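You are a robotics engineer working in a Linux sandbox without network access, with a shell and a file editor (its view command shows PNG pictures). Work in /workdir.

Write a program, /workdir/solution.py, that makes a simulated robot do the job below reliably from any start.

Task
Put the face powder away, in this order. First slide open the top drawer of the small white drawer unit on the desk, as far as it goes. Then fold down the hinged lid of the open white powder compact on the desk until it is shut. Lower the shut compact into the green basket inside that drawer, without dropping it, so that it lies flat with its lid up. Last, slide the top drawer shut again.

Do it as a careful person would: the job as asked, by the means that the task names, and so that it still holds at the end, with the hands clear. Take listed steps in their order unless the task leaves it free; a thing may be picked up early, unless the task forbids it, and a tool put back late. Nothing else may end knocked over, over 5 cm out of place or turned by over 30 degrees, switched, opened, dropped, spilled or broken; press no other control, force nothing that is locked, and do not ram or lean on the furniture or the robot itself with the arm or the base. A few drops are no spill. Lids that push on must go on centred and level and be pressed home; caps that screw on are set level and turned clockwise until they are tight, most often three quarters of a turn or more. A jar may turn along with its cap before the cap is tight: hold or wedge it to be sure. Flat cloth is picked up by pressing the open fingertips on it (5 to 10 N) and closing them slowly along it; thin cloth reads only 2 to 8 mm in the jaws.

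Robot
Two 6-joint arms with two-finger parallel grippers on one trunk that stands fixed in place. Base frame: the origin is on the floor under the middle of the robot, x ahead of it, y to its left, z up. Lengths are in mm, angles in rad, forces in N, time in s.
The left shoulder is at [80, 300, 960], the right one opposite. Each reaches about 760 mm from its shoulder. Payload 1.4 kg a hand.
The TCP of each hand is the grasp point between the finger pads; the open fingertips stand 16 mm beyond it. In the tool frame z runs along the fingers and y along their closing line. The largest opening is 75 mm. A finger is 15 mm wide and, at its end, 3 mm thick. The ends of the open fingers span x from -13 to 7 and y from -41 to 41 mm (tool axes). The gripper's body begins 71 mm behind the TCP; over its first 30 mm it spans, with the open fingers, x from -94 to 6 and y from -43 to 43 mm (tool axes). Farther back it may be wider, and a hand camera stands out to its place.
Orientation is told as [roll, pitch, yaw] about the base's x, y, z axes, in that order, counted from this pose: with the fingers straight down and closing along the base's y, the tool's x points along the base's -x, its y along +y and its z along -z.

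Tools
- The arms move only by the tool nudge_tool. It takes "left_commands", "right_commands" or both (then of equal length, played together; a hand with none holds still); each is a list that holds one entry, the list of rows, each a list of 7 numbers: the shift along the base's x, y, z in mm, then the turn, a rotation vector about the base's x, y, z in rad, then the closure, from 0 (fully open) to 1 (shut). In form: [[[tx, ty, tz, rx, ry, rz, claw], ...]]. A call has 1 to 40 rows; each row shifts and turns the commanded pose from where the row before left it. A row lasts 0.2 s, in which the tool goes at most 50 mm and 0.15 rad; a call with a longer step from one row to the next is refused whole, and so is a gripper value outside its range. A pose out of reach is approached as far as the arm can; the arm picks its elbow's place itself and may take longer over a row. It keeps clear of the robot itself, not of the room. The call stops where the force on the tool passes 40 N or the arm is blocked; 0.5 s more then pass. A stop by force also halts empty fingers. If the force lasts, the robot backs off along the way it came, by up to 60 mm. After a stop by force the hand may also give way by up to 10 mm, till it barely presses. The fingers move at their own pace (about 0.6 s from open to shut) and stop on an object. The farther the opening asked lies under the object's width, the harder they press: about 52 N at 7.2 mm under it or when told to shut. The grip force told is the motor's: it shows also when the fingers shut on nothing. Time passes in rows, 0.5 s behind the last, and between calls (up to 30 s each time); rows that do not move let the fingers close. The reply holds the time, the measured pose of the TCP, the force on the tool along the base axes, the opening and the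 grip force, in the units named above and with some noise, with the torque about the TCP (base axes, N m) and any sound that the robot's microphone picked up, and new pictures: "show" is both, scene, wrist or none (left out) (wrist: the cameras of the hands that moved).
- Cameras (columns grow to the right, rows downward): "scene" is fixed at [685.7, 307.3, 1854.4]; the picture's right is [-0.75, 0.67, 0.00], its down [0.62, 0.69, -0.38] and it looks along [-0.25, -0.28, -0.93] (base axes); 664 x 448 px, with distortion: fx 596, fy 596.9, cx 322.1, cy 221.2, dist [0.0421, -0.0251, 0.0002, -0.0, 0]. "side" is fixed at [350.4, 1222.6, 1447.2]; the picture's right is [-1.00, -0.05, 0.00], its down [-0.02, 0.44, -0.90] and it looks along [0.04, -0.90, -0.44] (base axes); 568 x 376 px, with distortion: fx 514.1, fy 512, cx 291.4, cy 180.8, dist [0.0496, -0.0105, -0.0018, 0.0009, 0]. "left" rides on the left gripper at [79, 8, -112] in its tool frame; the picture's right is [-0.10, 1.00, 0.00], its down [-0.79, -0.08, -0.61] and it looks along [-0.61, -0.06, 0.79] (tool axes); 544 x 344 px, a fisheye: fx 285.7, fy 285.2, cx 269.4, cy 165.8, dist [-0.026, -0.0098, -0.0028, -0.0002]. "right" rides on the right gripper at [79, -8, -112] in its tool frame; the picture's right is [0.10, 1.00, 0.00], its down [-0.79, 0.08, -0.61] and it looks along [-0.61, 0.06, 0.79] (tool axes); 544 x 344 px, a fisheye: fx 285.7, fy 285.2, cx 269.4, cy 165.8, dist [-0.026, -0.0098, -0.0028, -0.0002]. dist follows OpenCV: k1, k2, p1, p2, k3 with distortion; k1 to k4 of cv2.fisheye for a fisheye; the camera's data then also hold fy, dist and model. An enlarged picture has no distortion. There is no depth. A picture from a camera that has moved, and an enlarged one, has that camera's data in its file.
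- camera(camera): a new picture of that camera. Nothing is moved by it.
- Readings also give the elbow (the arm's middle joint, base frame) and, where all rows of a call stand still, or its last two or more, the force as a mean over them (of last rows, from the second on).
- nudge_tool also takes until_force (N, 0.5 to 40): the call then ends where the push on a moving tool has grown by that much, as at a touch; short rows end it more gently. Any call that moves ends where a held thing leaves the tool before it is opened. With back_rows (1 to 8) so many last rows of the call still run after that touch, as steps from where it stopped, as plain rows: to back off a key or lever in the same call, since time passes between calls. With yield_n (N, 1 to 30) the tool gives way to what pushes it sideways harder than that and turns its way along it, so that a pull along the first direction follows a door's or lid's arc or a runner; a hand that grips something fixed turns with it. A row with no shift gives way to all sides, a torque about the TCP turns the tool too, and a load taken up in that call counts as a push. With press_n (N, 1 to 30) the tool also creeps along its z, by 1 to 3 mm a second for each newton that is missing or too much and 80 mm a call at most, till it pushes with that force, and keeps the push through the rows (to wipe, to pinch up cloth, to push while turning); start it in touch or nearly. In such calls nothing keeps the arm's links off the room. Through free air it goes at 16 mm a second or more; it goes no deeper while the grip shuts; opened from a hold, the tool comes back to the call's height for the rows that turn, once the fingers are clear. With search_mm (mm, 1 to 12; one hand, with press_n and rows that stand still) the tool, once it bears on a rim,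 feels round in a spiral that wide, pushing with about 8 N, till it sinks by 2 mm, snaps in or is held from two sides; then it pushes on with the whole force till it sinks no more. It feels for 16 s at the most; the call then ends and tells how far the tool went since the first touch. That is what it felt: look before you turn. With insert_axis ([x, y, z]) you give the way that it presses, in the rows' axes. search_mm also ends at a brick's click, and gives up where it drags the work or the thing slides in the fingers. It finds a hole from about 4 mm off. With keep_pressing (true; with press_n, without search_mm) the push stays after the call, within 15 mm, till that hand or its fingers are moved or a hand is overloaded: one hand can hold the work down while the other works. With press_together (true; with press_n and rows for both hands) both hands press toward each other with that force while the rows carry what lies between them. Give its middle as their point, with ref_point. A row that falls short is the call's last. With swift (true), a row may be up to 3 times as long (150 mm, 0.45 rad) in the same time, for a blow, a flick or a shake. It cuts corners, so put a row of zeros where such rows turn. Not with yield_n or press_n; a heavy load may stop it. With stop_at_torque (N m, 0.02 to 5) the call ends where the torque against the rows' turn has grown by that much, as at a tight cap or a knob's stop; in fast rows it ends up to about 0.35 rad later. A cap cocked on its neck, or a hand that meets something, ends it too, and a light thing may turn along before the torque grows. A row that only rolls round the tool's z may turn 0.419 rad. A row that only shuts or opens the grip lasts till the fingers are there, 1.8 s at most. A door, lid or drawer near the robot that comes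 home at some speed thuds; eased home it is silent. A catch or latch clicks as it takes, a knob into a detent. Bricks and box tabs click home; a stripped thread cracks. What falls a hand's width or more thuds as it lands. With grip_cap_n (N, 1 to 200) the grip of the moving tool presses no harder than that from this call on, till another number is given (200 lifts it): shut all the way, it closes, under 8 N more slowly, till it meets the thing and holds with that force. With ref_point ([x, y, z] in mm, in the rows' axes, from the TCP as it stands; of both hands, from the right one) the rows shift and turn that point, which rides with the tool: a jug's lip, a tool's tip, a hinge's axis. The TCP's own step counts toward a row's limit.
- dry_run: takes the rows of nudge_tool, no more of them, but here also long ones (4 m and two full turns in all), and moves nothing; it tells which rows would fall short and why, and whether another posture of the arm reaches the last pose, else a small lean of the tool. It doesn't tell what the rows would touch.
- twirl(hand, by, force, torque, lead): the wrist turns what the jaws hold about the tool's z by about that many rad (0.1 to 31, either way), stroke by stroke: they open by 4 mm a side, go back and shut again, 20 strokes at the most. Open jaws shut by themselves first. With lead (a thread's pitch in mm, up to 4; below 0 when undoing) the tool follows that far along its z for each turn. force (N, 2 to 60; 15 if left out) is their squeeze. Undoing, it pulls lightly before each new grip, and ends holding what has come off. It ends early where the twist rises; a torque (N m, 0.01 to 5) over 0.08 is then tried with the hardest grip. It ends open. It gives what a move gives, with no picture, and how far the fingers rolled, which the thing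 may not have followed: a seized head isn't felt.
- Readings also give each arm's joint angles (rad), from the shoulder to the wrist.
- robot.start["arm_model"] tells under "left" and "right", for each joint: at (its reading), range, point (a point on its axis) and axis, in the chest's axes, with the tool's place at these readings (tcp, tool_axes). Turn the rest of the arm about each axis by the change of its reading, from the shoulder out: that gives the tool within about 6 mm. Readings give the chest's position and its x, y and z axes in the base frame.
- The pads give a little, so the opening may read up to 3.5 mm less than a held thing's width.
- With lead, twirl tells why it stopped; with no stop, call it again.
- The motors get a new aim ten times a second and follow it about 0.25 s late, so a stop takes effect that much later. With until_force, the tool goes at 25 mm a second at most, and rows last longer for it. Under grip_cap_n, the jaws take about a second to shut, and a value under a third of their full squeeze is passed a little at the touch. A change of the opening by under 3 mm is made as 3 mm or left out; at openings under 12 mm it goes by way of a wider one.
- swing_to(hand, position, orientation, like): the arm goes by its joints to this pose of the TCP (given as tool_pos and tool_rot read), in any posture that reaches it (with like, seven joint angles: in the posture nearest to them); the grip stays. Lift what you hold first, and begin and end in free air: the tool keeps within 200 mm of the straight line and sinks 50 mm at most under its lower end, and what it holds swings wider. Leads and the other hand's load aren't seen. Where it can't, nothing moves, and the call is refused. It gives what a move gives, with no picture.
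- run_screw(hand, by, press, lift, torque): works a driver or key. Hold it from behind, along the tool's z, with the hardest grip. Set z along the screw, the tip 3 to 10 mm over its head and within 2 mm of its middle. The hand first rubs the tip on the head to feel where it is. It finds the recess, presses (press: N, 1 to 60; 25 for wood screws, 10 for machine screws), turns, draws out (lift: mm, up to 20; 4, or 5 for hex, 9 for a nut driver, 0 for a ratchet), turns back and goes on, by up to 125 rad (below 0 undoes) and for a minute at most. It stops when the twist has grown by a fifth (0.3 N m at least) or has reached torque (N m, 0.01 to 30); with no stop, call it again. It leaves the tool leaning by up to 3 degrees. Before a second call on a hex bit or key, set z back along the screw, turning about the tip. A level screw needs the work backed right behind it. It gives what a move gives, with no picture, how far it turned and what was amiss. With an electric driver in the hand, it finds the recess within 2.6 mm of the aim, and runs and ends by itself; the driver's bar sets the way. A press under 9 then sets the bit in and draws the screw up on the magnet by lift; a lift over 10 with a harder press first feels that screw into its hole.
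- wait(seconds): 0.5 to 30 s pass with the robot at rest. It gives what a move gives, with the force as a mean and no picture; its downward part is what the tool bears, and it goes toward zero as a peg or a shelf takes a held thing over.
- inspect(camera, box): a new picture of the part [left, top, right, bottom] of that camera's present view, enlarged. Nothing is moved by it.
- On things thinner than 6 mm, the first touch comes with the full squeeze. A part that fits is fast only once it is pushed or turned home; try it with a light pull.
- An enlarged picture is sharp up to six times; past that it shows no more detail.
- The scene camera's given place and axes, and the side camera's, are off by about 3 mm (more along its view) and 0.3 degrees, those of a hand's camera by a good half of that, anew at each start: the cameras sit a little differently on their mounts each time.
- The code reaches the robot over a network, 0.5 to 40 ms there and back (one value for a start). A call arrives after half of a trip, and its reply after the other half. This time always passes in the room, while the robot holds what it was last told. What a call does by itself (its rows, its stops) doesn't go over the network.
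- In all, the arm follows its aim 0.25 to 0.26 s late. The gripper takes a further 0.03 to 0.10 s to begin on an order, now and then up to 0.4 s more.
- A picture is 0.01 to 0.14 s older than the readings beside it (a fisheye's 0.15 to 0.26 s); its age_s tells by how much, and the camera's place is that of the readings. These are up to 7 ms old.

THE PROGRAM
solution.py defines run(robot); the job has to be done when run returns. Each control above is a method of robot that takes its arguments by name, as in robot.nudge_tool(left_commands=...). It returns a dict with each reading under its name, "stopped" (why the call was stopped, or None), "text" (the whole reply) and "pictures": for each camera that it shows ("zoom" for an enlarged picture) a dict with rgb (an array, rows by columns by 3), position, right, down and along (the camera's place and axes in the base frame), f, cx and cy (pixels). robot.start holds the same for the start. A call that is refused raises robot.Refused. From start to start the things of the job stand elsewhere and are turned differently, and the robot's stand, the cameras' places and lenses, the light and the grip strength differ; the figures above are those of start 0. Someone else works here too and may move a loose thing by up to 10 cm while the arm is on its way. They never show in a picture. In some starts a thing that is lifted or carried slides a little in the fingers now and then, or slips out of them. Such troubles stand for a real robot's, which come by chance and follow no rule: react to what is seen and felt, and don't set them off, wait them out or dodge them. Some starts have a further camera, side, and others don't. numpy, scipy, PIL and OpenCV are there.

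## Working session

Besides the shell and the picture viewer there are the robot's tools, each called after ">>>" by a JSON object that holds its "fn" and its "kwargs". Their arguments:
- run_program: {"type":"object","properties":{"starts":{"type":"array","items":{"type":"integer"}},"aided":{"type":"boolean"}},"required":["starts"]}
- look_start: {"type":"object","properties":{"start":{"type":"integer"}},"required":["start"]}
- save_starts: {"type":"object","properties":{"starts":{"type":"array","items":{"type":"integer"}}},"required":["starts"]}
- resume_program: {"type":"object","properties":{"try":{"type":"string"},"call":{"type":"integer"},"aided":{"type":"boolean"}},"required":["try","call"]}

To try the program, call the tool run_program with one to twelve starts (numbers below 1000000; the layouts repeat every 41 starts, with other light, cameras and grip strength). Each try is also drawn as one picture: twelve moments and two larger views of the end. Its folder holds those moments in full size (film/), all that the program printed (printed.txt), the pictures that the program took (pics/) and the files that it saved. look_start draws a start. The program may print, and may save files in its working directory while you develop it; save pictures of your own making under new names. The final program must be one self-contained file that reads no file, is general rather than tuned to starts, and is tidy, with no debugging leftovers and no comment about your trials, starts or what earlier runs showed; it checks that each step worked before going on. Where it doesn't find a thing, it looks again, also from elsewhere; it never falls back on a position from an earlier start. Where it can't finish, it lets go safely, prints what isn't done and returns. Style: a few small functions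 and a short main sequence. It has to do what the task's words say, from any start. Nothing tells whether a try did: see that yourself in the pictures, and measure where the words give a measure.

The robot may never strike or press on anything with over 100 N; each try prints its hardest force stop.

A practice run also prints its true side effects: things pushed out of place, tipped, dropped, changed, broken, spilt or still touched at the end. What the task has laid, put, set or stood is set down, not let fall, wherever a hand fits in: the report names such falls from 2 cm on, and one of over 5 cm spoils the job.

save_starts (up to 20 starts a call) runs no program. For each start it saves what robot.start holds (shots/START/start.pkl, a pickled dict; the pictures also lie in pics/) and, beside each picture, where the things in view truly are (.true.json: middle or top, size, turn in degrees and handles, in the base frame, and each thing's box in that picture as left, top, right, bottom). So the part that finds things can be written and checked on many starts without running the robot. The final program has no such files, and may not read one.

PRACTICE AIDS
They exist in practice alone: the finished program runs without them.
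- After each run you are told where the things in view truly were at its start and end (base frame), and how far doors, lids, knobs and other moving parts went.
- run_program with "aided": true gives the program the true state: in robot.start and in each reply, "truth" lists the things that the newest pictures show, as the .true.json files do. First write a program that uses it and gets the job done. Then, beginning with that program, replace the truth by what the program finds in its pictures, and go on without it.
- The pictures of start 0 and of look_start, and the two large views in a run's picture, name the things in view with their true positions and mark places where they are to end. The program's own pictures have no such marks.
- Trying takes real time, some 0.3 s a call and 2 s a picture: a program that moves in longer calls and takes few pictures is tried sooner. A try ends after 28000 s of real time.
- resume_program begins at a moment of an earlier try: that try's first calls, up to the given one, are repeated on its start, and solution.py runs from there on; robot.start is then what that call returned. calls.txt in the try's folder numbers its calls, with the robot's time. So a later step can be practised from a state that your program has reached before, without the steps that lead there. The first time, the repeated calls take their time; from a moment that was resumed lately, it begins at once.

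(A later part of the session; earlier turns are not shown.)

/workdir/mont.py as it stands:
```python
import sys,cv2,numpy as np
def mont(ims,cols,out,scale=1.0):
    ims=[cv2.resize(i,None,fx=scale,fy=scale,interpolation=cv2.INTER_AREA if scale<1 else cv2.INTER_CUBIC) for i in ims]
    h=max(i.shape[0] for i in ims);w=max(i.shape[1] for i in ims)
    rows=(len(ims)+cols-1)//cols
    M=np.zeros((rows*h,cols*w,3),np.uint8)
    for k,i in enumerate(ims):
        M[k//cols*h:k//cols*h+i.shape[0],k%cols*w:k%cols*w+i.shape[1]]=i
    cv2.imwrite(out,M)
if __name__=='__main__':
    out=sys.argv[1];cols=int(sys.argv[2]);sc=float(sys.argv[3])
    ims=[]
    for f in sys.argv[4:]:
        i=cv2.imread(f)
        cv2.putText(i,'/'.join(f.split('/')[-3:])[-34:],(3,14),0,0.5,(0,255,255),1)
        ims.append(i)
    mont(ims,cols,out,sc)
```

View /tmp/m1.png

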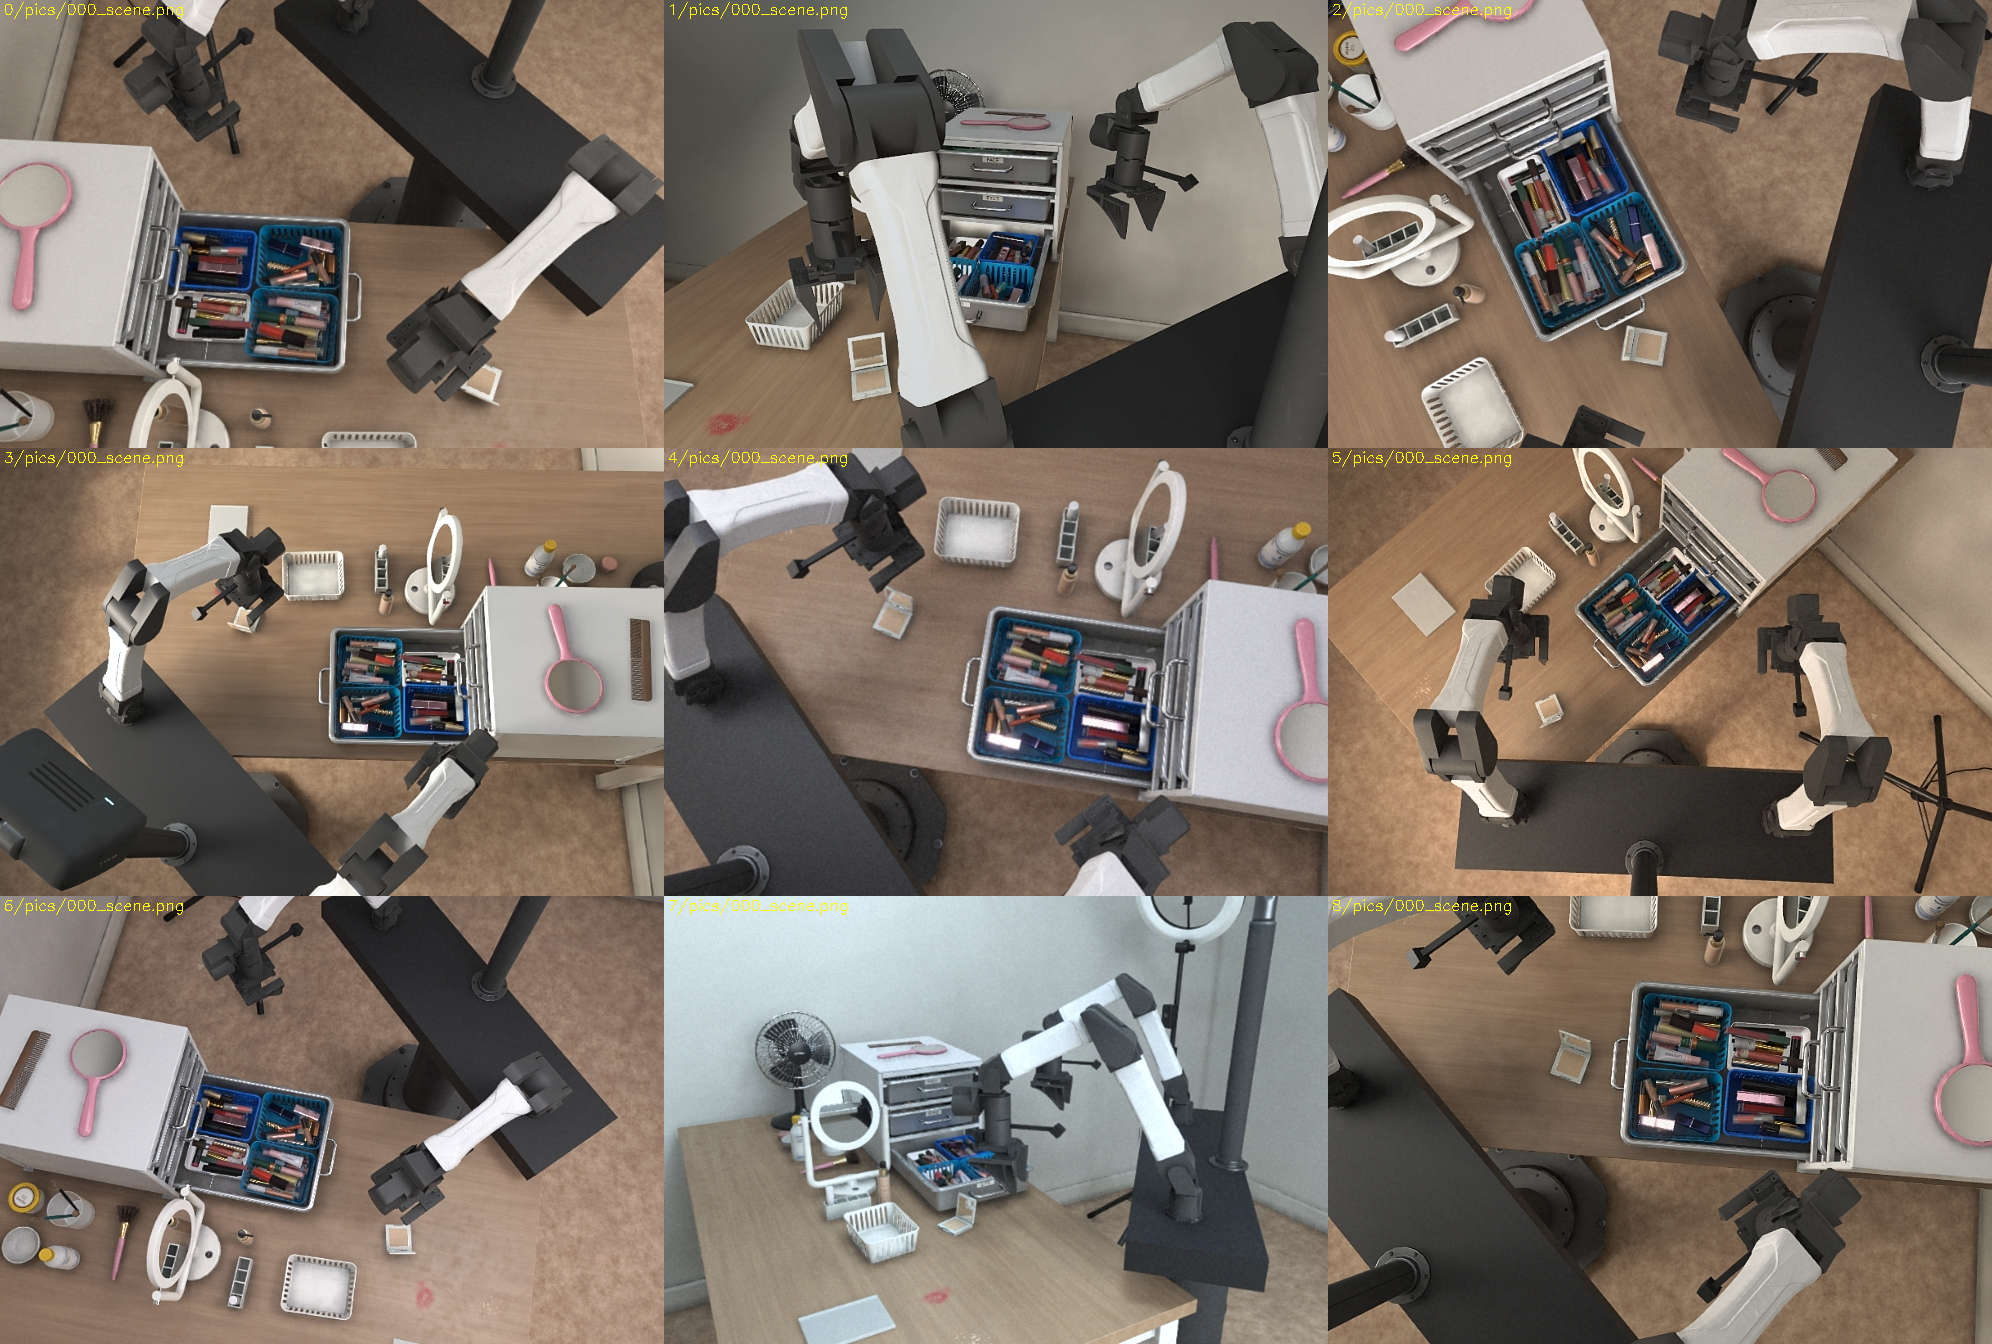

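```bash
cd /workdir; python3 mont.py /tmp/m2.png 3 1 $(for i in 0 1 2 3 4 5 6 7 8 9 10 11; do echo shots/$i/pics/000_side.png; done); python3 mont.py /tmp/m3.png 3 1 $(for i in 0 1 2 3 4 5 6 7 8 9 10 11; do echo shots/$i/pics/000_left.png; done)
```

```text
(no output)
```

View /tmp/m2.png

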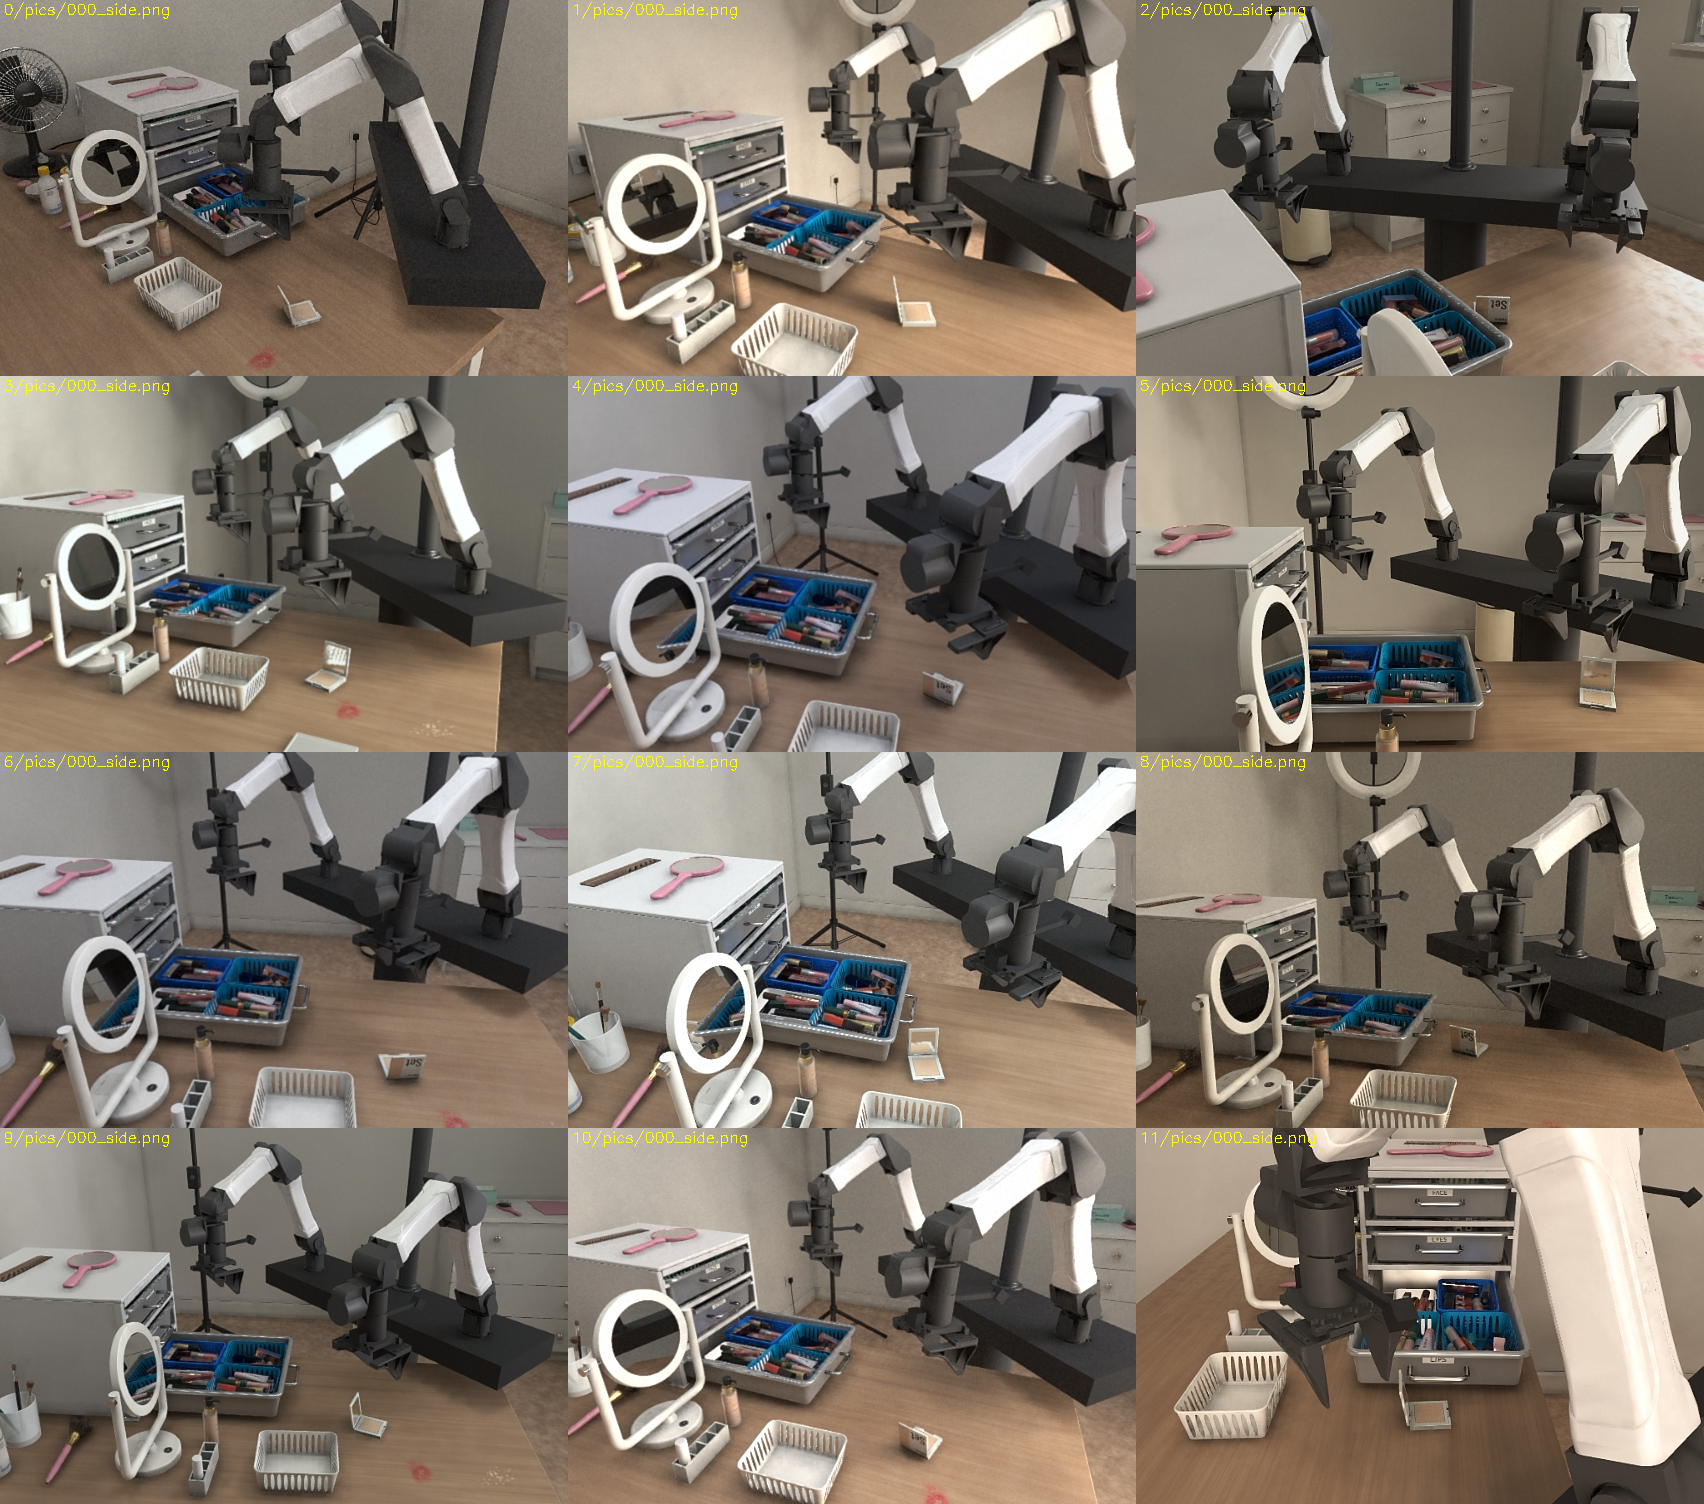

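View /tmp/m3.png

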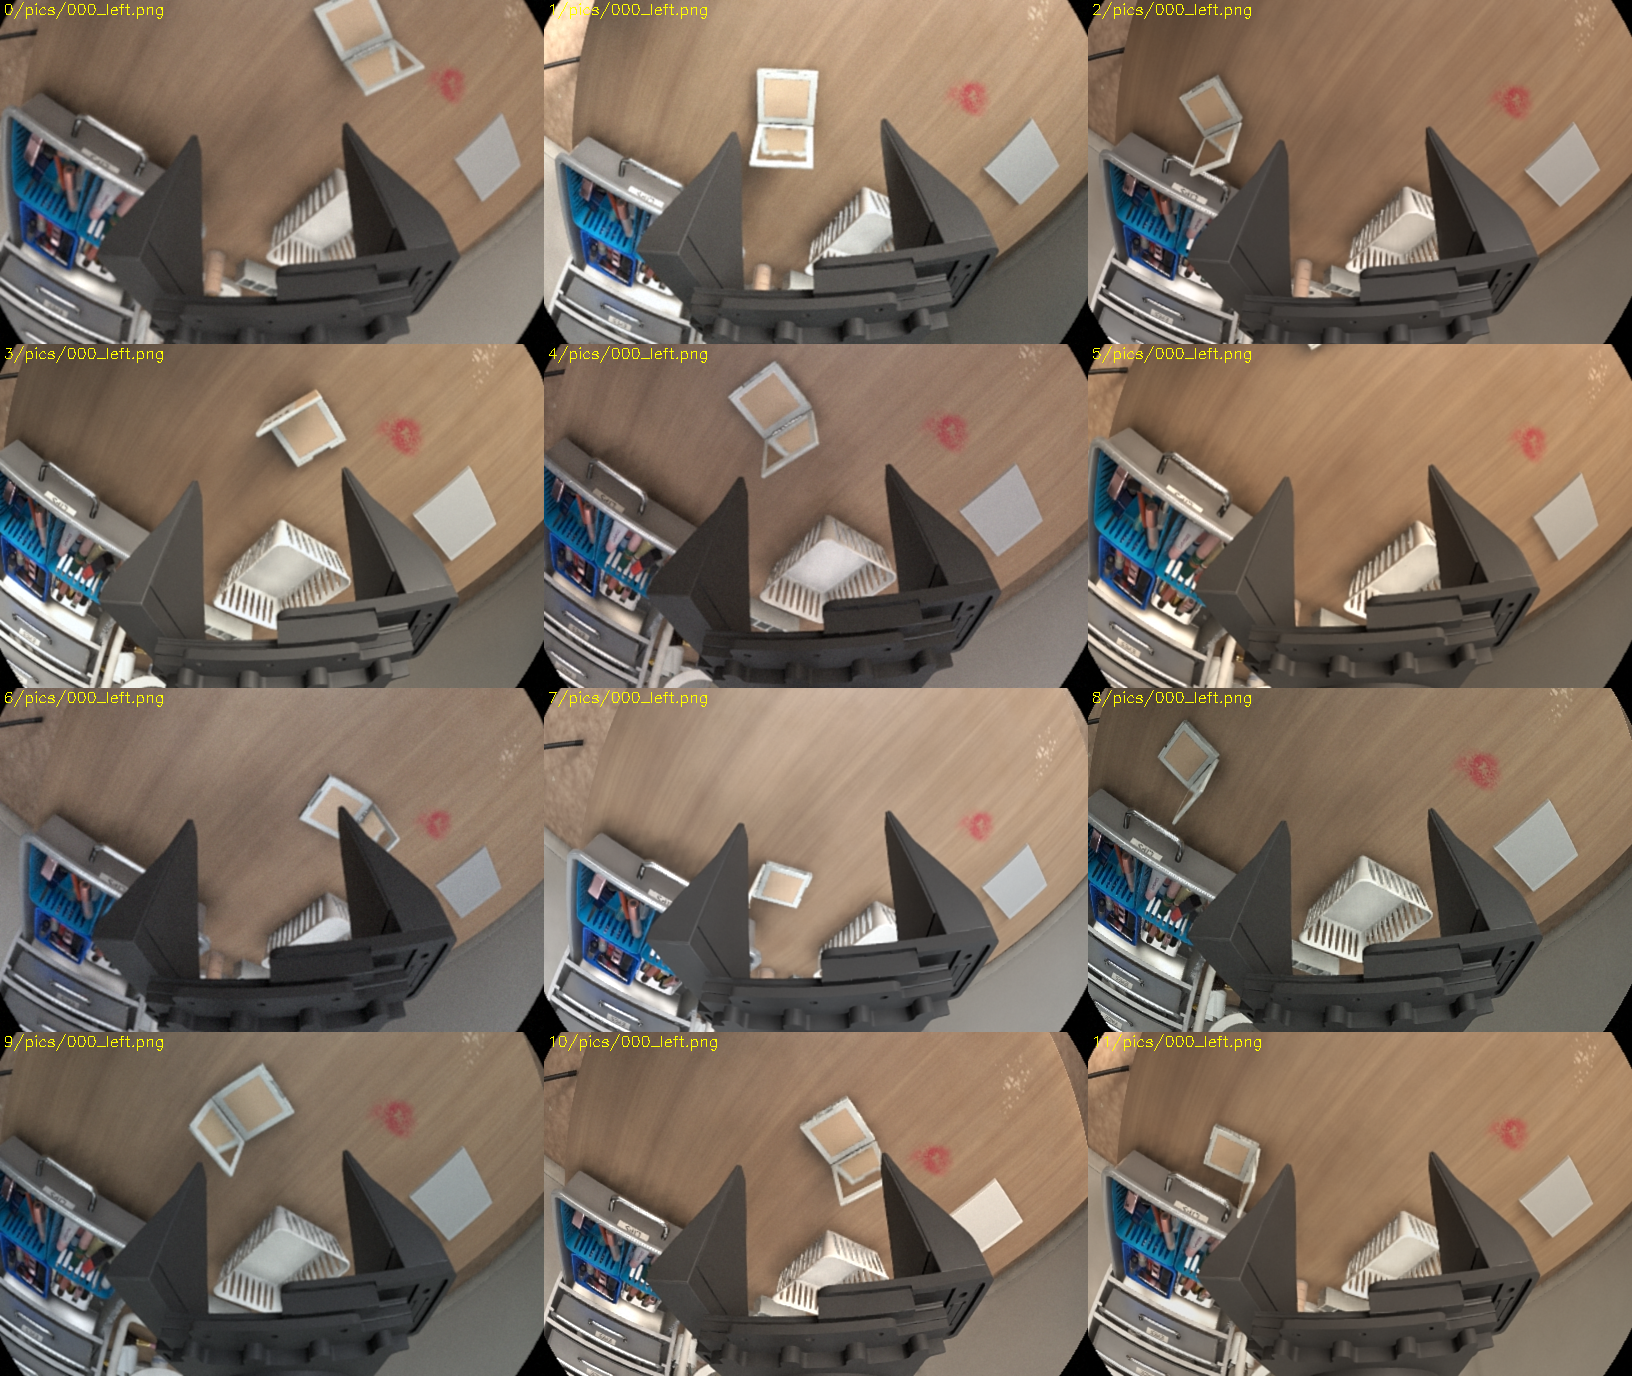

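```bash
mkdir -p /workdir/dev; cd /workdir; cat > dev/kin.py <<'E'
import numpy as np, pickle, cv2
from scipy.spatial.transform import Rotation as Ro
from scipy.optimize import least_squares
DOWN=np.diag([-1.,1,-1])
def rv(v): return Ro.from_rotvec(v).as_matrix()
def tool_R(rpy): return Ro.from_euler('xyz',rpy).as_matrix()@DOWN
def lean_R(az,lean,roll=0):
    # tool z leans toward azimuth az by lean; roll about own z
    return rv([0,0,az])@rv([0,-lean,0])@DOWN@rv([0,0,roll])
class Arm:
    def __init__(s,start,hand):
        m=start['arm_model'][hand]; k=[0,1,3,4,5,6]
        s.at=np.array(m['at'])[k]; s.rng=np.array(m['range'])[k]
        c=np.array(start['chest position'])
        s.pt=np.array(m['point'])[k]+c; s.ax=np.array(m['axis'])[k]; s.ax/=np.linalg.norm(s.ax,axis=1)[:,None]
        s.tcp=np.array(m['tcp'])+c; s.R=np.array(m['tool_axes']).T
    def fk(s,q,pts=False):
        R=np.eye(3);t=np.zeros(3);P=[]
        for a,p,d in zip(s.ax,s.pt,q-s.at):
            P.append(R@p+t)
            r=rv(a*d); t=R@(p-r@p)+t; R=R@r
        if pts: return R@s.tcp+t,R@s.R,np.array(P)
        return R@s.tcp+t,R@s.R
    def ik(s,p,R,q0=None):
        def f(q):
            a,b=s.fk(q); return np.r_[a-p,200*Ro.from_matrix(R@b.T).as_rotvec()]
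        r=least_squares(f,s.at if q0 is None else np.clip(q0,s.rng[:,0]+1e-6,s.rng[:,1]-1e-6),bounds=s.rng.T,max_nfev=60)
        return r.x,np.linalg.norm(r.fun)
def project(pic,P):
    P=np.atleast_2d(np.asarray(P,float))
    C=(P-pic['position'])@np.array([pic['right'],pic['down'],pic['along']]).T
    x,y=C[:,0]/C[:,2],C[:,1]/C[:,2]; d=pic.get('dist',None)
    if pic.get('model')=='fisheye':
        r=np.hypot(C[:,0],C[:,1])+1e-9; th=np.arctan2(r,C[:,2]); t2=th*th
        k=th*(1+t2*(d[0]+t2*(d[1]+t2*(d[2]+t2*d[3]))))/r; x,y=C[:,0]*k,C[:,1]*k
    elif d is not None:
        r2=x*x+y*y; k=1+r2*(d[0]+r2*(d[1]+r2*d[4]))
        x,y=x*k+2*d[2]*x*y+d[3]*(r2+2*x*x),y*k+d[2]*(r2+2*y*y)+2*d[3]*x*y
    return np.c_[pic['cx']+pic['f']*x,pic['cy']+pic.get('fy',pic['f'])*y]
def rays(pic,uv):
    uv=np.atleast_2d(np.asarray(uv,float))
    K=np.array([[pic['f'],0,pic['cx']],[0,pic.get('fy',pic['f']),pic['cy']],[0,0,1]])
    if pic.get('model')=='fisheye': n=cv2.fisheye.undistortPoints(uv[None],K,np.array(pic['dist'],float))[0]
    else: n=cv2.undistortPoints(uv[:,None],K,np.array(pic.get('dist',[0]*5),float))[:,0]
    r=np.c_[n,np.ones(len(n))]@np.array([pic['right'],pic['down'],pic['along']])
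    return r/np.linalg.norm(r,axis=1)[:,None]
def on_z(pic,uv,z):
    r=rays(pic,uv); p=np.array(pic['position']); return p+r*((z-p[2])/r[:,2])[:,None]
def load(s): return pickle.load(open(f'/workdir/shots/{s}/start.pkl','rb'))
def truth(s):
    import glob,json
    T={}
    for f in glob.glob(f'/workdir/shots/{s}/pics/*.true.json'):
        for t in json.load(open(f))['things']: T[t['name']]=t
    return T
E
cat > /tmp/a.py <<'E'
import sys; sys.path.insert(0,'/workdir/dev')
from kin import *
np.set_printoptions(precision=1,suppress=True)
d=load(0); L=Arm(d,'left'); Rr=Arm(d,'right')
print(L.R.round(3), tool_R(d['left_tool_rot']).round(3))
ax=np.array([-1,1,0])/2**.5; lat=np.array([1,1,0])/2**.5
for s in range(30):
    T=truth(s)
    h=np.array(T['face drawer']['handles'][0]); c=np.array(T['setting powder compact']['centre'])
    out=f"{s:2d} compact rel open handle u,v {(c-h)@ax-320:5.0f} {(c-h)@lat:5.0f} r {np.hypot(*(c[:2]-[60,300])):4.0f}"
    if 'green basket' in T:
        g=np.array(T['green basket']['centre']); out+=f" | basket u,v {(g-h)@ax:5.0f} {(g-h)@lat:5.0f} yaw {(T['green basket']['yaw']+45+90)%180-90:4.0f}"
        p=g+320*ax; p[2]=935
        az=np.arctan2(p[1]-300,p[0]-60)
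        for lean in range(10,60,2):
            q,e=L.ik(p,lean_R(az,np.radians(lean)))
            if e<0.5: break
        out+=f" dist {np.hypot(p[0]-60,p[1]-300):.0f} R {np.hypot(p[0]-60,p[1]+300):.0f} az {np.degrees(az):.0f} lean {lean}"
    print(out)
E
python3 /tmp/a.py
```

```text
[[-1.  0.  0.]
 [ 0.  1. -0.]
 [-0. -0. -1.]] [[-1.  0.  0.]
 [ 0.  1. -0.]
 [-0. -0. -1.]]
 0 compact rel open handle u,v   230   132 r  318 | basket u,v  -150   -16 yaw    0 dist 551 R 565 az -31 lean 26
 1 compact rel open handle u,v   147    98 r  377 | basket u,v  -158    42 yaw    2 dist 623 R 635 az -27 lean 42
 2 compact rel open handle u,v    63   -17 r  394
 3 compact rel open handle u,v   198   187 r  369 | basket u,v  -107   -35 yaw    0 dist 547 R 499 az -39 lean 24
 4 compact rel open handle u,v   166   105 r  336 | basket u,v  -146    38 yaw   73 dist 597 R 580 az -32 lean 36
 5 compact rel open handle u,v   203     1 r  234
 6 compact rel open handle u,v   190   151 r  425 | basket u,v  -120    62 yaw   86 dist 612 R 694 az -20 lean 38
 7 compact rel open handle u,v    40   122 r  508 | basket u,v  -138    36 yaw   78 dist 619 R 673 az -23 lean 40
 8 compact rel open handle u,v    84    -2 r  364 | basket u,v  -148    -4 yaw  -24 dist 591 R 540 az -36 lean 34
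 9 compact rel open handle u,v   178   140 r  349 | basket u,v  -130   -65 yaw   86 dist 567 R 476 az -42 lean 28
10 compact rel open handle u,v   222   150 r  397 | basket u,v  -121   -19 yaw  -85 dist 620 R 580 az -33 lean 40
11 compact rel open handle u,v    39    14 r  427 | basket u,v  -118   -39 yaw  -89 dist 564 R 546 az -34 lean 28
12 compact rel open handle u,v   202   195 r  387 | basket u,v  -127    40 yaw  -23 dist 545 R 616 az -25 lean 24
13 compact rel open handle u,v   225    56 r  259 | basket u,v  -134   -37 yaw   -9 dist 572 R 504 az -39 lean 30
14 compact rel open handle u,v   196   133 r  367 | basket u,v  -136    21 yaw   65 dist 595 R 609 az -29 lean 36
15 compact rel open handle u,v    85    76 r  390 | basket u,v  -136    12 yaw  -85 dist 582 R 552 az -34 lean 32
16 compact rel open handle u,v   182   168 r  403 | basket u,v  -146   -24 yaw  -33 dist 594 R 567 az -33 lean 34
17 compact rel open handle u,v   175    21 r  286 | basket u,v  -117    21 yaw  -13 dist 565 R 555 az -33 lean 28
18 compact rel open handle u,v   113   153 r  442 | basket u,v  -160    24 yaw   89 dist 588 R 655 az -23 lean 34
19 compact rel open handle u,v    85    52 r  429 | basket u,v  -126   -41 yaw   10 dist 583 R 595 az -30 lean 32
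20 compact rel open handle u,v   104    34 r  377 | basket u,v  -121    42 yaw  -26 dist 587 R 625 az -26 lean 34
21 compact rel open handle u,v    51    56 r  390 | basket u,v  -152   -22 yaw   10 dist 552 R 560 az -32 lean 26
22 compact rel open handle u,v   180    69 r  297 | basket u,v  -107   -22 yaw    9 dist 508 R 552 az -31 lean 16
23 compact rel open handle u,v    76    -6 r  407 | basket u,v  -129    35 yaw  -15 dist 610 R 670 az -23 lean 38
24 compact rel open handle u,v   263   124 r  296 | basket u,v  -120   -22 yaw  -85 dist 520 R 554 az -31 lean 18
25 compact rel open handle u,v    88    19 r  385 | basket u,v  -120    -8 yaw   12 dist 573 R 576 az -31 lean 30
26 compact rel open handle u,v   218   142 r  393 | basket u,v   -98   -35 yaw    0 dist 594 R 558 az -34 lean 34
27 compact rel open handle u,v   201    42 r  341 | basket u,v   -98   -35 yaw    0 dist 594 R 558 az -34 lean 34
28 compact rel open handle u,v   243    95 r  271 | basket u,v  -117   -36 yaw   10 dist 556 R 500 az -39 lean 26
29 compact rel open handle u,v   192    92 r  378 | basket u,v  -151   -19 yaw  -87 dist 649 R 590 az -34 lean 46
```

```bash
cd /workdir; cat > dev/mot.py <<'E'
from kin import *
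import time
np.set_printoptions(precision=1,suppress=True,linewidth=160)
LOG=[]
def keep(tag,r):
    LOG.append((tag,r)); return r
def dump():
    pickle.dump(LOG,open('log.pkl','wb'))
class Hand:
    def __init__(s,robot,name):
        s.robot=robot;s.n=name;s.r=robot.start
        s.cp,s.cR=s.pose(); s.claw=0.
    def pose(s): return np.array(s.r[s.n+'_tool_pos']),tool_R(s.r[s.n+'_tool_rot'])
    def say(s,tag):
        p,R=s.pose()
        print(f"{tag:10s} t={s.r['clock']:.1f} p={p} err={p-s.cp} rerr={np.degrees(Ro.from_matrix(R@s.cR.T).as_rotvec())} F={np.array(s.r[s.n+'_force'])} gap={s.r[s.n+'_finger_gap']} g={s.r[s.n+'_grasp_force']} stop={s.r['stopped']}")
    def rows(s,rows,tag='',**k):
        s.r=keep(tag,s.robot.nudge_tool(**{s.n+'_commands':[[[float(x) for x in r] for r in rows]]},**k))
        s.say(tag); return s.r
    def move(s,p=None,R=None,claw=None,step=40,turn=0.12,tag='',**k):
        p=s.cp if p is None else np.array(p,float); R=s.cR if R is None else R
        if claw is not None: s.claw=claw
        d=p-s.cp; w=Ro.from_matrix(R@s.cR.T).as_rotvec()
        n=int(max(1,np.ceil(np.linalg.norm(d)/step),np.ceil(np.linalg.norm(w)/turn)))
        s.cp,s.cR=p,R
        return s.rows([[*(d/n),*(w/n),s.claw]]*n,tag,**k)
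    def pic(s,cam=None,tag='pic'):
        return keep(tag,s.robot.camera(camera=cam or s.n))['pictures'][cam or s.n]
def tr(r,name):
    for t in r['truth']:
        if t['name']==name: return t
E
cat > solution.py <<'E'
import sys; sys.path.insert(0,'/workdir/dev')
from mot import *
def run(robot):
    L=Hand(robot,'left');Rh=Hand(robot,'right')
    print(type(robot.start['truth']))
    h=np.array(tr(robot.start,'face drawer')['handles'][0])
    ax=np.array([-1,1,0])/2**.5
    L.move(tag='zero');L.move(tag='zero')
    L.move([330,420,1000],tag='up')
    print(L.r['text'])
    L.move(tag='zero');L.move(tag='zero')
    L.pic()
    Rh.move([400,-200,1020],tag='r1')
    Rh.move(h+ax*220+[0,0,40],lean_R(np.radians(-45),np.radians(45)),tag='look')
    Rh.pic()
    Rh.move(h+ax*120+[0,0,20],lean_R(np.radians(-45),np.radians(55)),tag='look')
    Rh.pic()
    Rh.move(h+ax*150+[0,0,0],lean_R(np.radians(-20),np.radians(85),np.radians(90)),tag='look')
    Rh.pic()
    Rh.move(h+ax*60+[0,0,0],tag='look')
    Rh.pic()
    print(Rh.r['text'])
    keep('z',robot.inspect(camera='side',box=[120,80,260,200]))
    keep('z',robot.inspect(camera='side',box=[260,270,340,340]))
    L.pic('side');L.pic('scene')
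    dump()
E
```

```text
(no output)
```

>>> {"fn": "run_program", "kwargs": {"starts": [0], "aided": true}}

```text
start 0: the program ran to its end; ended at 13 s after 19 calls; force stops 0; side effects: none; picture: runs/004_start0/film.png
truly, at the start (base frame, mm): face drawer middle [815.0, -249.0, 939.0], slid to 0.0 (shut 0.0, open 320.0); setting powder compact lid middle [400.0, 401.0, 758.0], turned to 100.0 degrees (shut 0.0, open 125.0); setting powder compact middle [366.0, 386.0, 724.0], turned -66.0 degrees; green basket middle [757.0, -213.0, 948.0], turned -45.0 degrees; champagne-cased red lipstick middle [571.0, -140.0, 772.0], turned -144.0 degrees; champagne-cased red lipstick cap middle [594.0, -169.0, 771.0], turned -144.0 degrees; rose lip tint middle [523.0, 97.0, 751.0], turned -140.0 degrees; lilac-cased currant lipstick middle [570.0, -142.0, 752.0], turned -136.0 degrees; lilac-cased currant lipstick cap middle [596.0, -168.0, 752.0], turned -136.0 degrees; clear lip gloss middle [579.0, 131.0, 752.0], turned -138.0 degrees; pale pink lip gloss middle [546.0, 94.0, 759.0], turned -141.0 degrees; mini lip gloss middle [518.0, 87.0, 738.0], turned -136.0 degrees; clear-capped coral lipstick sleeve middle [567.0, -114.0, 759.0], turned to 810.0 degrees (shut 0.0, open 810.0); clear-capped coral lipstick middle [580.0, -125.0, 761.0], turned 49.0 degrees; yellow lip oil middle [564.0, 98.0, 755.0], turned -145.0 degrees; white basket middle [629.0, 361.0, 748.0], turned -132.0 degrees
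truly, at the end (base frame, mm): face drawer middle [815.0, -249.0, 939.0], slid to 0.0 (shut 0.0, open 320.0); setting powder compact lid middle [400.0, 401.0, 758.0], turned to 100.0 degrees (shut 0.0, open 125.0); setting powder compact middle [366.0, 386.0, 724.0], turned -66.0 degrees; green basket middle [757.0, -213.0, 948.0], turned -45.0 degrees; champagne-cased red lipstick cap middle [594.0, -169.0, 771.0], turned -144.0 degrees; champagne-cased red lipstick middle [571.0, -140.0, 772.0], turned -144.0 degrees; silver-cased red lipstick cap middle [631.0, -151.0, 772.0], turned 137.0 degrees; silver-cased red lipstick middle [657.0, -123.0, 776.0], turned 137.0 degrees; clear-capped coral lipstick middle [580.0, -125.0, 761.0], turned 49.0 degrees; lilac-cased currant lipstick cap middle [596.0, -168.0, 752.0], turned -136.0 degrees; clear-capped coral lipstick sleeve middle [567.0, -114.0, 759.0], turned to 810.0 degrees (shut 0.0, open 810.0); lilac-cased currant lipstick middle [570.0, -142.0, 752.0], turned -136.0 degrees; red liquid lipstick cap middle [604.0, -125.0, 754.0], turned -137.0 degrees; mauve-cased crimson lipstick cap middle [608.0, -103.0, 758.0], turned -137.0 degrees; red liquid lipstick middle [590.0, -110.0, 754.0], turned -137.0 degrees; clear-capped coral lipstick bullet middle [552.0, -101.0, 757.0], slid to 33.0 (shut -1.0, open 34.0)
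truly, parts that move: face drawer slides from 0 (shut) to 320 (open) mm: 0 at the start, 0 to 0 on the way, 0 at the end; setting powder compact lid turns from 0 (shut) to 125 (open) degrees: 100 at the start, 100 to 100 on the way, 100 at the end; clear-capped coral lipstick sleeve turns from 0 (shut) to 810 (open) degrees: 810 at the start, 810 to 810 on the way, 810 at the end; clear-capped coral lipstick bullet slides from -1 (shut) to 34 (open) mm: 33 at the start, 33 to 33 on the way, 33 at the end; clear-capped dusky pink lipstick bullet slides from -1 (shut) to 23 (open) mm: 11 at the start, 11 to 11 on the way, 11 at the end; clear-capped dusky pink lipstick sleeve turns from 0 (shut) to 540 (open) degrees: 270 at the start, 270 to 270 on the way, 270 at the end
 -4.7] rerr=[0.  0.9 0.2] F=[ 1.6  0.1 -0.4] gap=74.9 g=0.1 stop=None
clock: 3.0
left_tool_pos: [331.1, 419.2, 995.3]
left_tool_rot: [-0.007, 0.01, -0.003]
left_force: [1.6, 0.1, -0.4]
left_torque: [0.11, -0.05, 0.03]
left_finger_gap: 74.9
left_grasp_force: 0.1
left_joint angles: [-0.363, 0.262, 0.0, 1.468, 1.422, 1.567, -0.365]
left_elbow: [143.0, 331.2, 1215.1]
right_tool_pos: [398.9, -299.4, 884.2]
right_tool_rot: [0.005, -0.007, 0.003]
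right_force: [-0.9, -0.7, -0.8]
right_torque: [0.03, -0.02, -0.01]
right_finger_gap: 74.9
right_grasp_force: 0.0
right_joint angles: [0.0, 0.468, 0.0, 1.627, 1.038, 1.566, -0.003]
right_elbow: [198.9, -299.9, 1195.8]
left joints allow a turn about the tool's z of: [1.745, -2.618]
chest position: [-0.1, -0.1, 960.0]
chest axes: [[1.0, 0.0, 0.0], [0.0, 1.0, 0.0], [0.0, 0.0, 1.0]]
zero       t=3.7 p=[331.3 419.3 995.4] err=[ 1.3 -0.7 -4.6] rerr=[0.  0.9 0.3] F=[ 0.6 -0.2 -2. ] gap=74.9 g=0.1 stop=None
zero       t=4.4 p=[331.3 419.3 995.4] err=[ 1.3 -0.7 -4.6] rerr=[0.  0.8 0.3] F=[ 1.  0. -3.] gap=74.9 g=0.0 stop=None
r1         t=6.0 p=[ 402.7 -207.9 1007.6] err=[  2.7  -7.9 -12.4] rerr=[ 0.7 -1.9  0. ] F=[-5.  -1.8 -3.2] gap=74.9 g=0.0 stop=None
look       t=7.8 p=[471.7 -51.3 994.3] err=[ -34.7 -110.9    0.3] rerr=[ 8.9 14.6 19. ] F=[-5.7 -6.  -5. ] gap=74.9 g=0.1 stop=None
look       t=8.9 p=[ 530.9 -130.9  964.5] err=[ -46.2 -119.8   -9.5] rerr=[ 5.5 20.2 17. ] F=[9.6 6.3 2.2] gap=74.9 g=0.1 stop=None
look       t=12.0 p=[ 512.5 -109.1  955.3] err=[ -43.4 -119.2    1.3] rerr=[-18.1  -2.1  19.3] F=[1.1 0.2 1.9] gap=74.9 g=0.0 stop=None
look       t=13.2 p=[ 573.9 -169.7  958.1] err=[ -45.7 -116.1    4.1] rerr=[-18.6  -2.5  19. ] F=[-4.4 -1.4  2.7] gap=74.9 g=0.0 stop=None
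clock: 13.2
left_tool_pos: [331.5, 419.6, 995.7]
left_tool_rot: [-0.005, 0.007, -0.003]
left_force: [1.1, -0.1, -1.4]
left_torque: [0.07, -0.02, 0.01]
left_finger_gap: 74.9
left_grasp_force: 0.0
left_joint angles: [-0.363, 0.262, 0.0, 1.468, 1.422, 1.567, -0.367]
left_elbow: [142.0, 331.0, 1215.0]
right_tool_pos: [573.9, -169.7, 958.1]
right_tool_rot: [1.587, -0.309, -1.601]
right_force: [-4.4, -1.4, 2.7]
right_torque: [-0.06, -0.07, -0.05]
right_finger_gap: 74.9
right_grasp_force: 0.0
right_joint angles: [0.26, 0.548, 0.0, 2.306, -1.299, 1.855, 1.258]
right_elbow: [212.0, -259.0, 1185.0]
right joints allow a turn about the tool's z of: [0.698, -3.316]
chest position: [-0.1, -0.1, 960.0]
chest axes: [[1.0, 0.0, 0.0], [0.0, 1.0, 0.0], [0.0, 0.0, 1.0]]
```

```bash
cd /workdir; ls runs/004_start0 runs/004_start0/pics; cat runs/004_start0/calls.txt | cut -c1-250; head -5 runs/004_start0/printed.txt; python3 -c "
import pickle
L=pickle.load(open('runs/004_start0/log.pkl','rb'))
for t,r in L:
    if t=='look': print(r['text'][:400]); break
print([ (t,list(r.keys())) for t,r in L][-1])
print([ (t,list(r.keys())) for t,r in L][-5])
"; python3 mont.py /tmp/m.png 3 1 runs/004_start0/pics/0{0[1-9],1[0-9]}*.png
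```

```text
runs/004_start0:
calls.txt
film
film.png
log.pkl
pics
printed.txt
solution.py

runs/004_start0/pics:
000_left.json
000_left.png
000_right.json
000_right.png
000_scene.json
000_scene.png
000_side.json
000_side.png
006_left.json
006_left.png
010_right.json
010_right.png
012_right.json
012_right.png
015_right.json
015_right.png
017_right.json
017_right.png
018_zoom.json
018_zoom.png
019_zoom.json
019_zoom.png
020_side.json
020_side.png
021_scene.json
021_scene.png
1 0.8 s nudge_tool
2 1.5 s nudge_tool
3 3.0 s nudge_tool
4 3.7 s nudge_tool
5 4.4 s nudge_tool
6 4.4 s camera
7 6.0 s nudge_tool
8 7.8 s nudge_tool
9 7.8 s camera
10 8.9 s nudge_tool
11 8.9 s camera
12 12.0 s nudge_tool
13 12.0 s camera
14 13.2 s nudge_tool
15 13.2 s camera
16 13.2 s inspect
17 13.2 s inspect
18 13.2 s camera
19 13.2 s camera
<class 'list'>
zero       t=0.8 p=[397.7 298.1 886. ] err=[ 0.  -0.1  0. ] rerr=[0. 0. 0.] F=[-0.2 -0.8  0.3] gap=74.9 g=0.0 stop=None
zero       t=1.5 p=[397.7 298.1 886. ] err=[ 0.  -0.1  0. ] rerr=[0. 0. 0.] F=[ 0.   0.1 -0.2] gap=74.9 g=0.0 stop=None
up         t=3.0 p=[331.1 419.2 995.3] err=[ 1.1 -0.8 -4.7] rerr=[0.  0.9 0.2] F=[ 1.6  0.1 -0.4] gap=74.9 g=0.1 stop=None
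clock: 3.0
clock: 7.8
left_tool_pos: [331.3, 419.5, 995.6]
left_tool_rot: [-0.007, 0.009, -0.002]
left_force: [0.9, -0.7, -1.6]
left_torque: [0.05, -0.02, 0.05]
left_finger_gap: 74.9
left_grasp_force: 0.2
left_joint angles: [-0.363, 0.262, 0.0, 1.468, 1.422, 1.567, -0.365]
left_elbow: [143.0, 331.2, 1215.1]
right_tool_pos: [471.7, -51.3, 994.3]
right_tool_rot: [-0.023, -0.489, -0.438]
right_force: [-5.7, -6.
('pic', ['stopped', 'text', 'taken', 'truth', 'pictures'])
('pic', ['stopped', 'text', 'taken', 'truth', 'pictures'])
```

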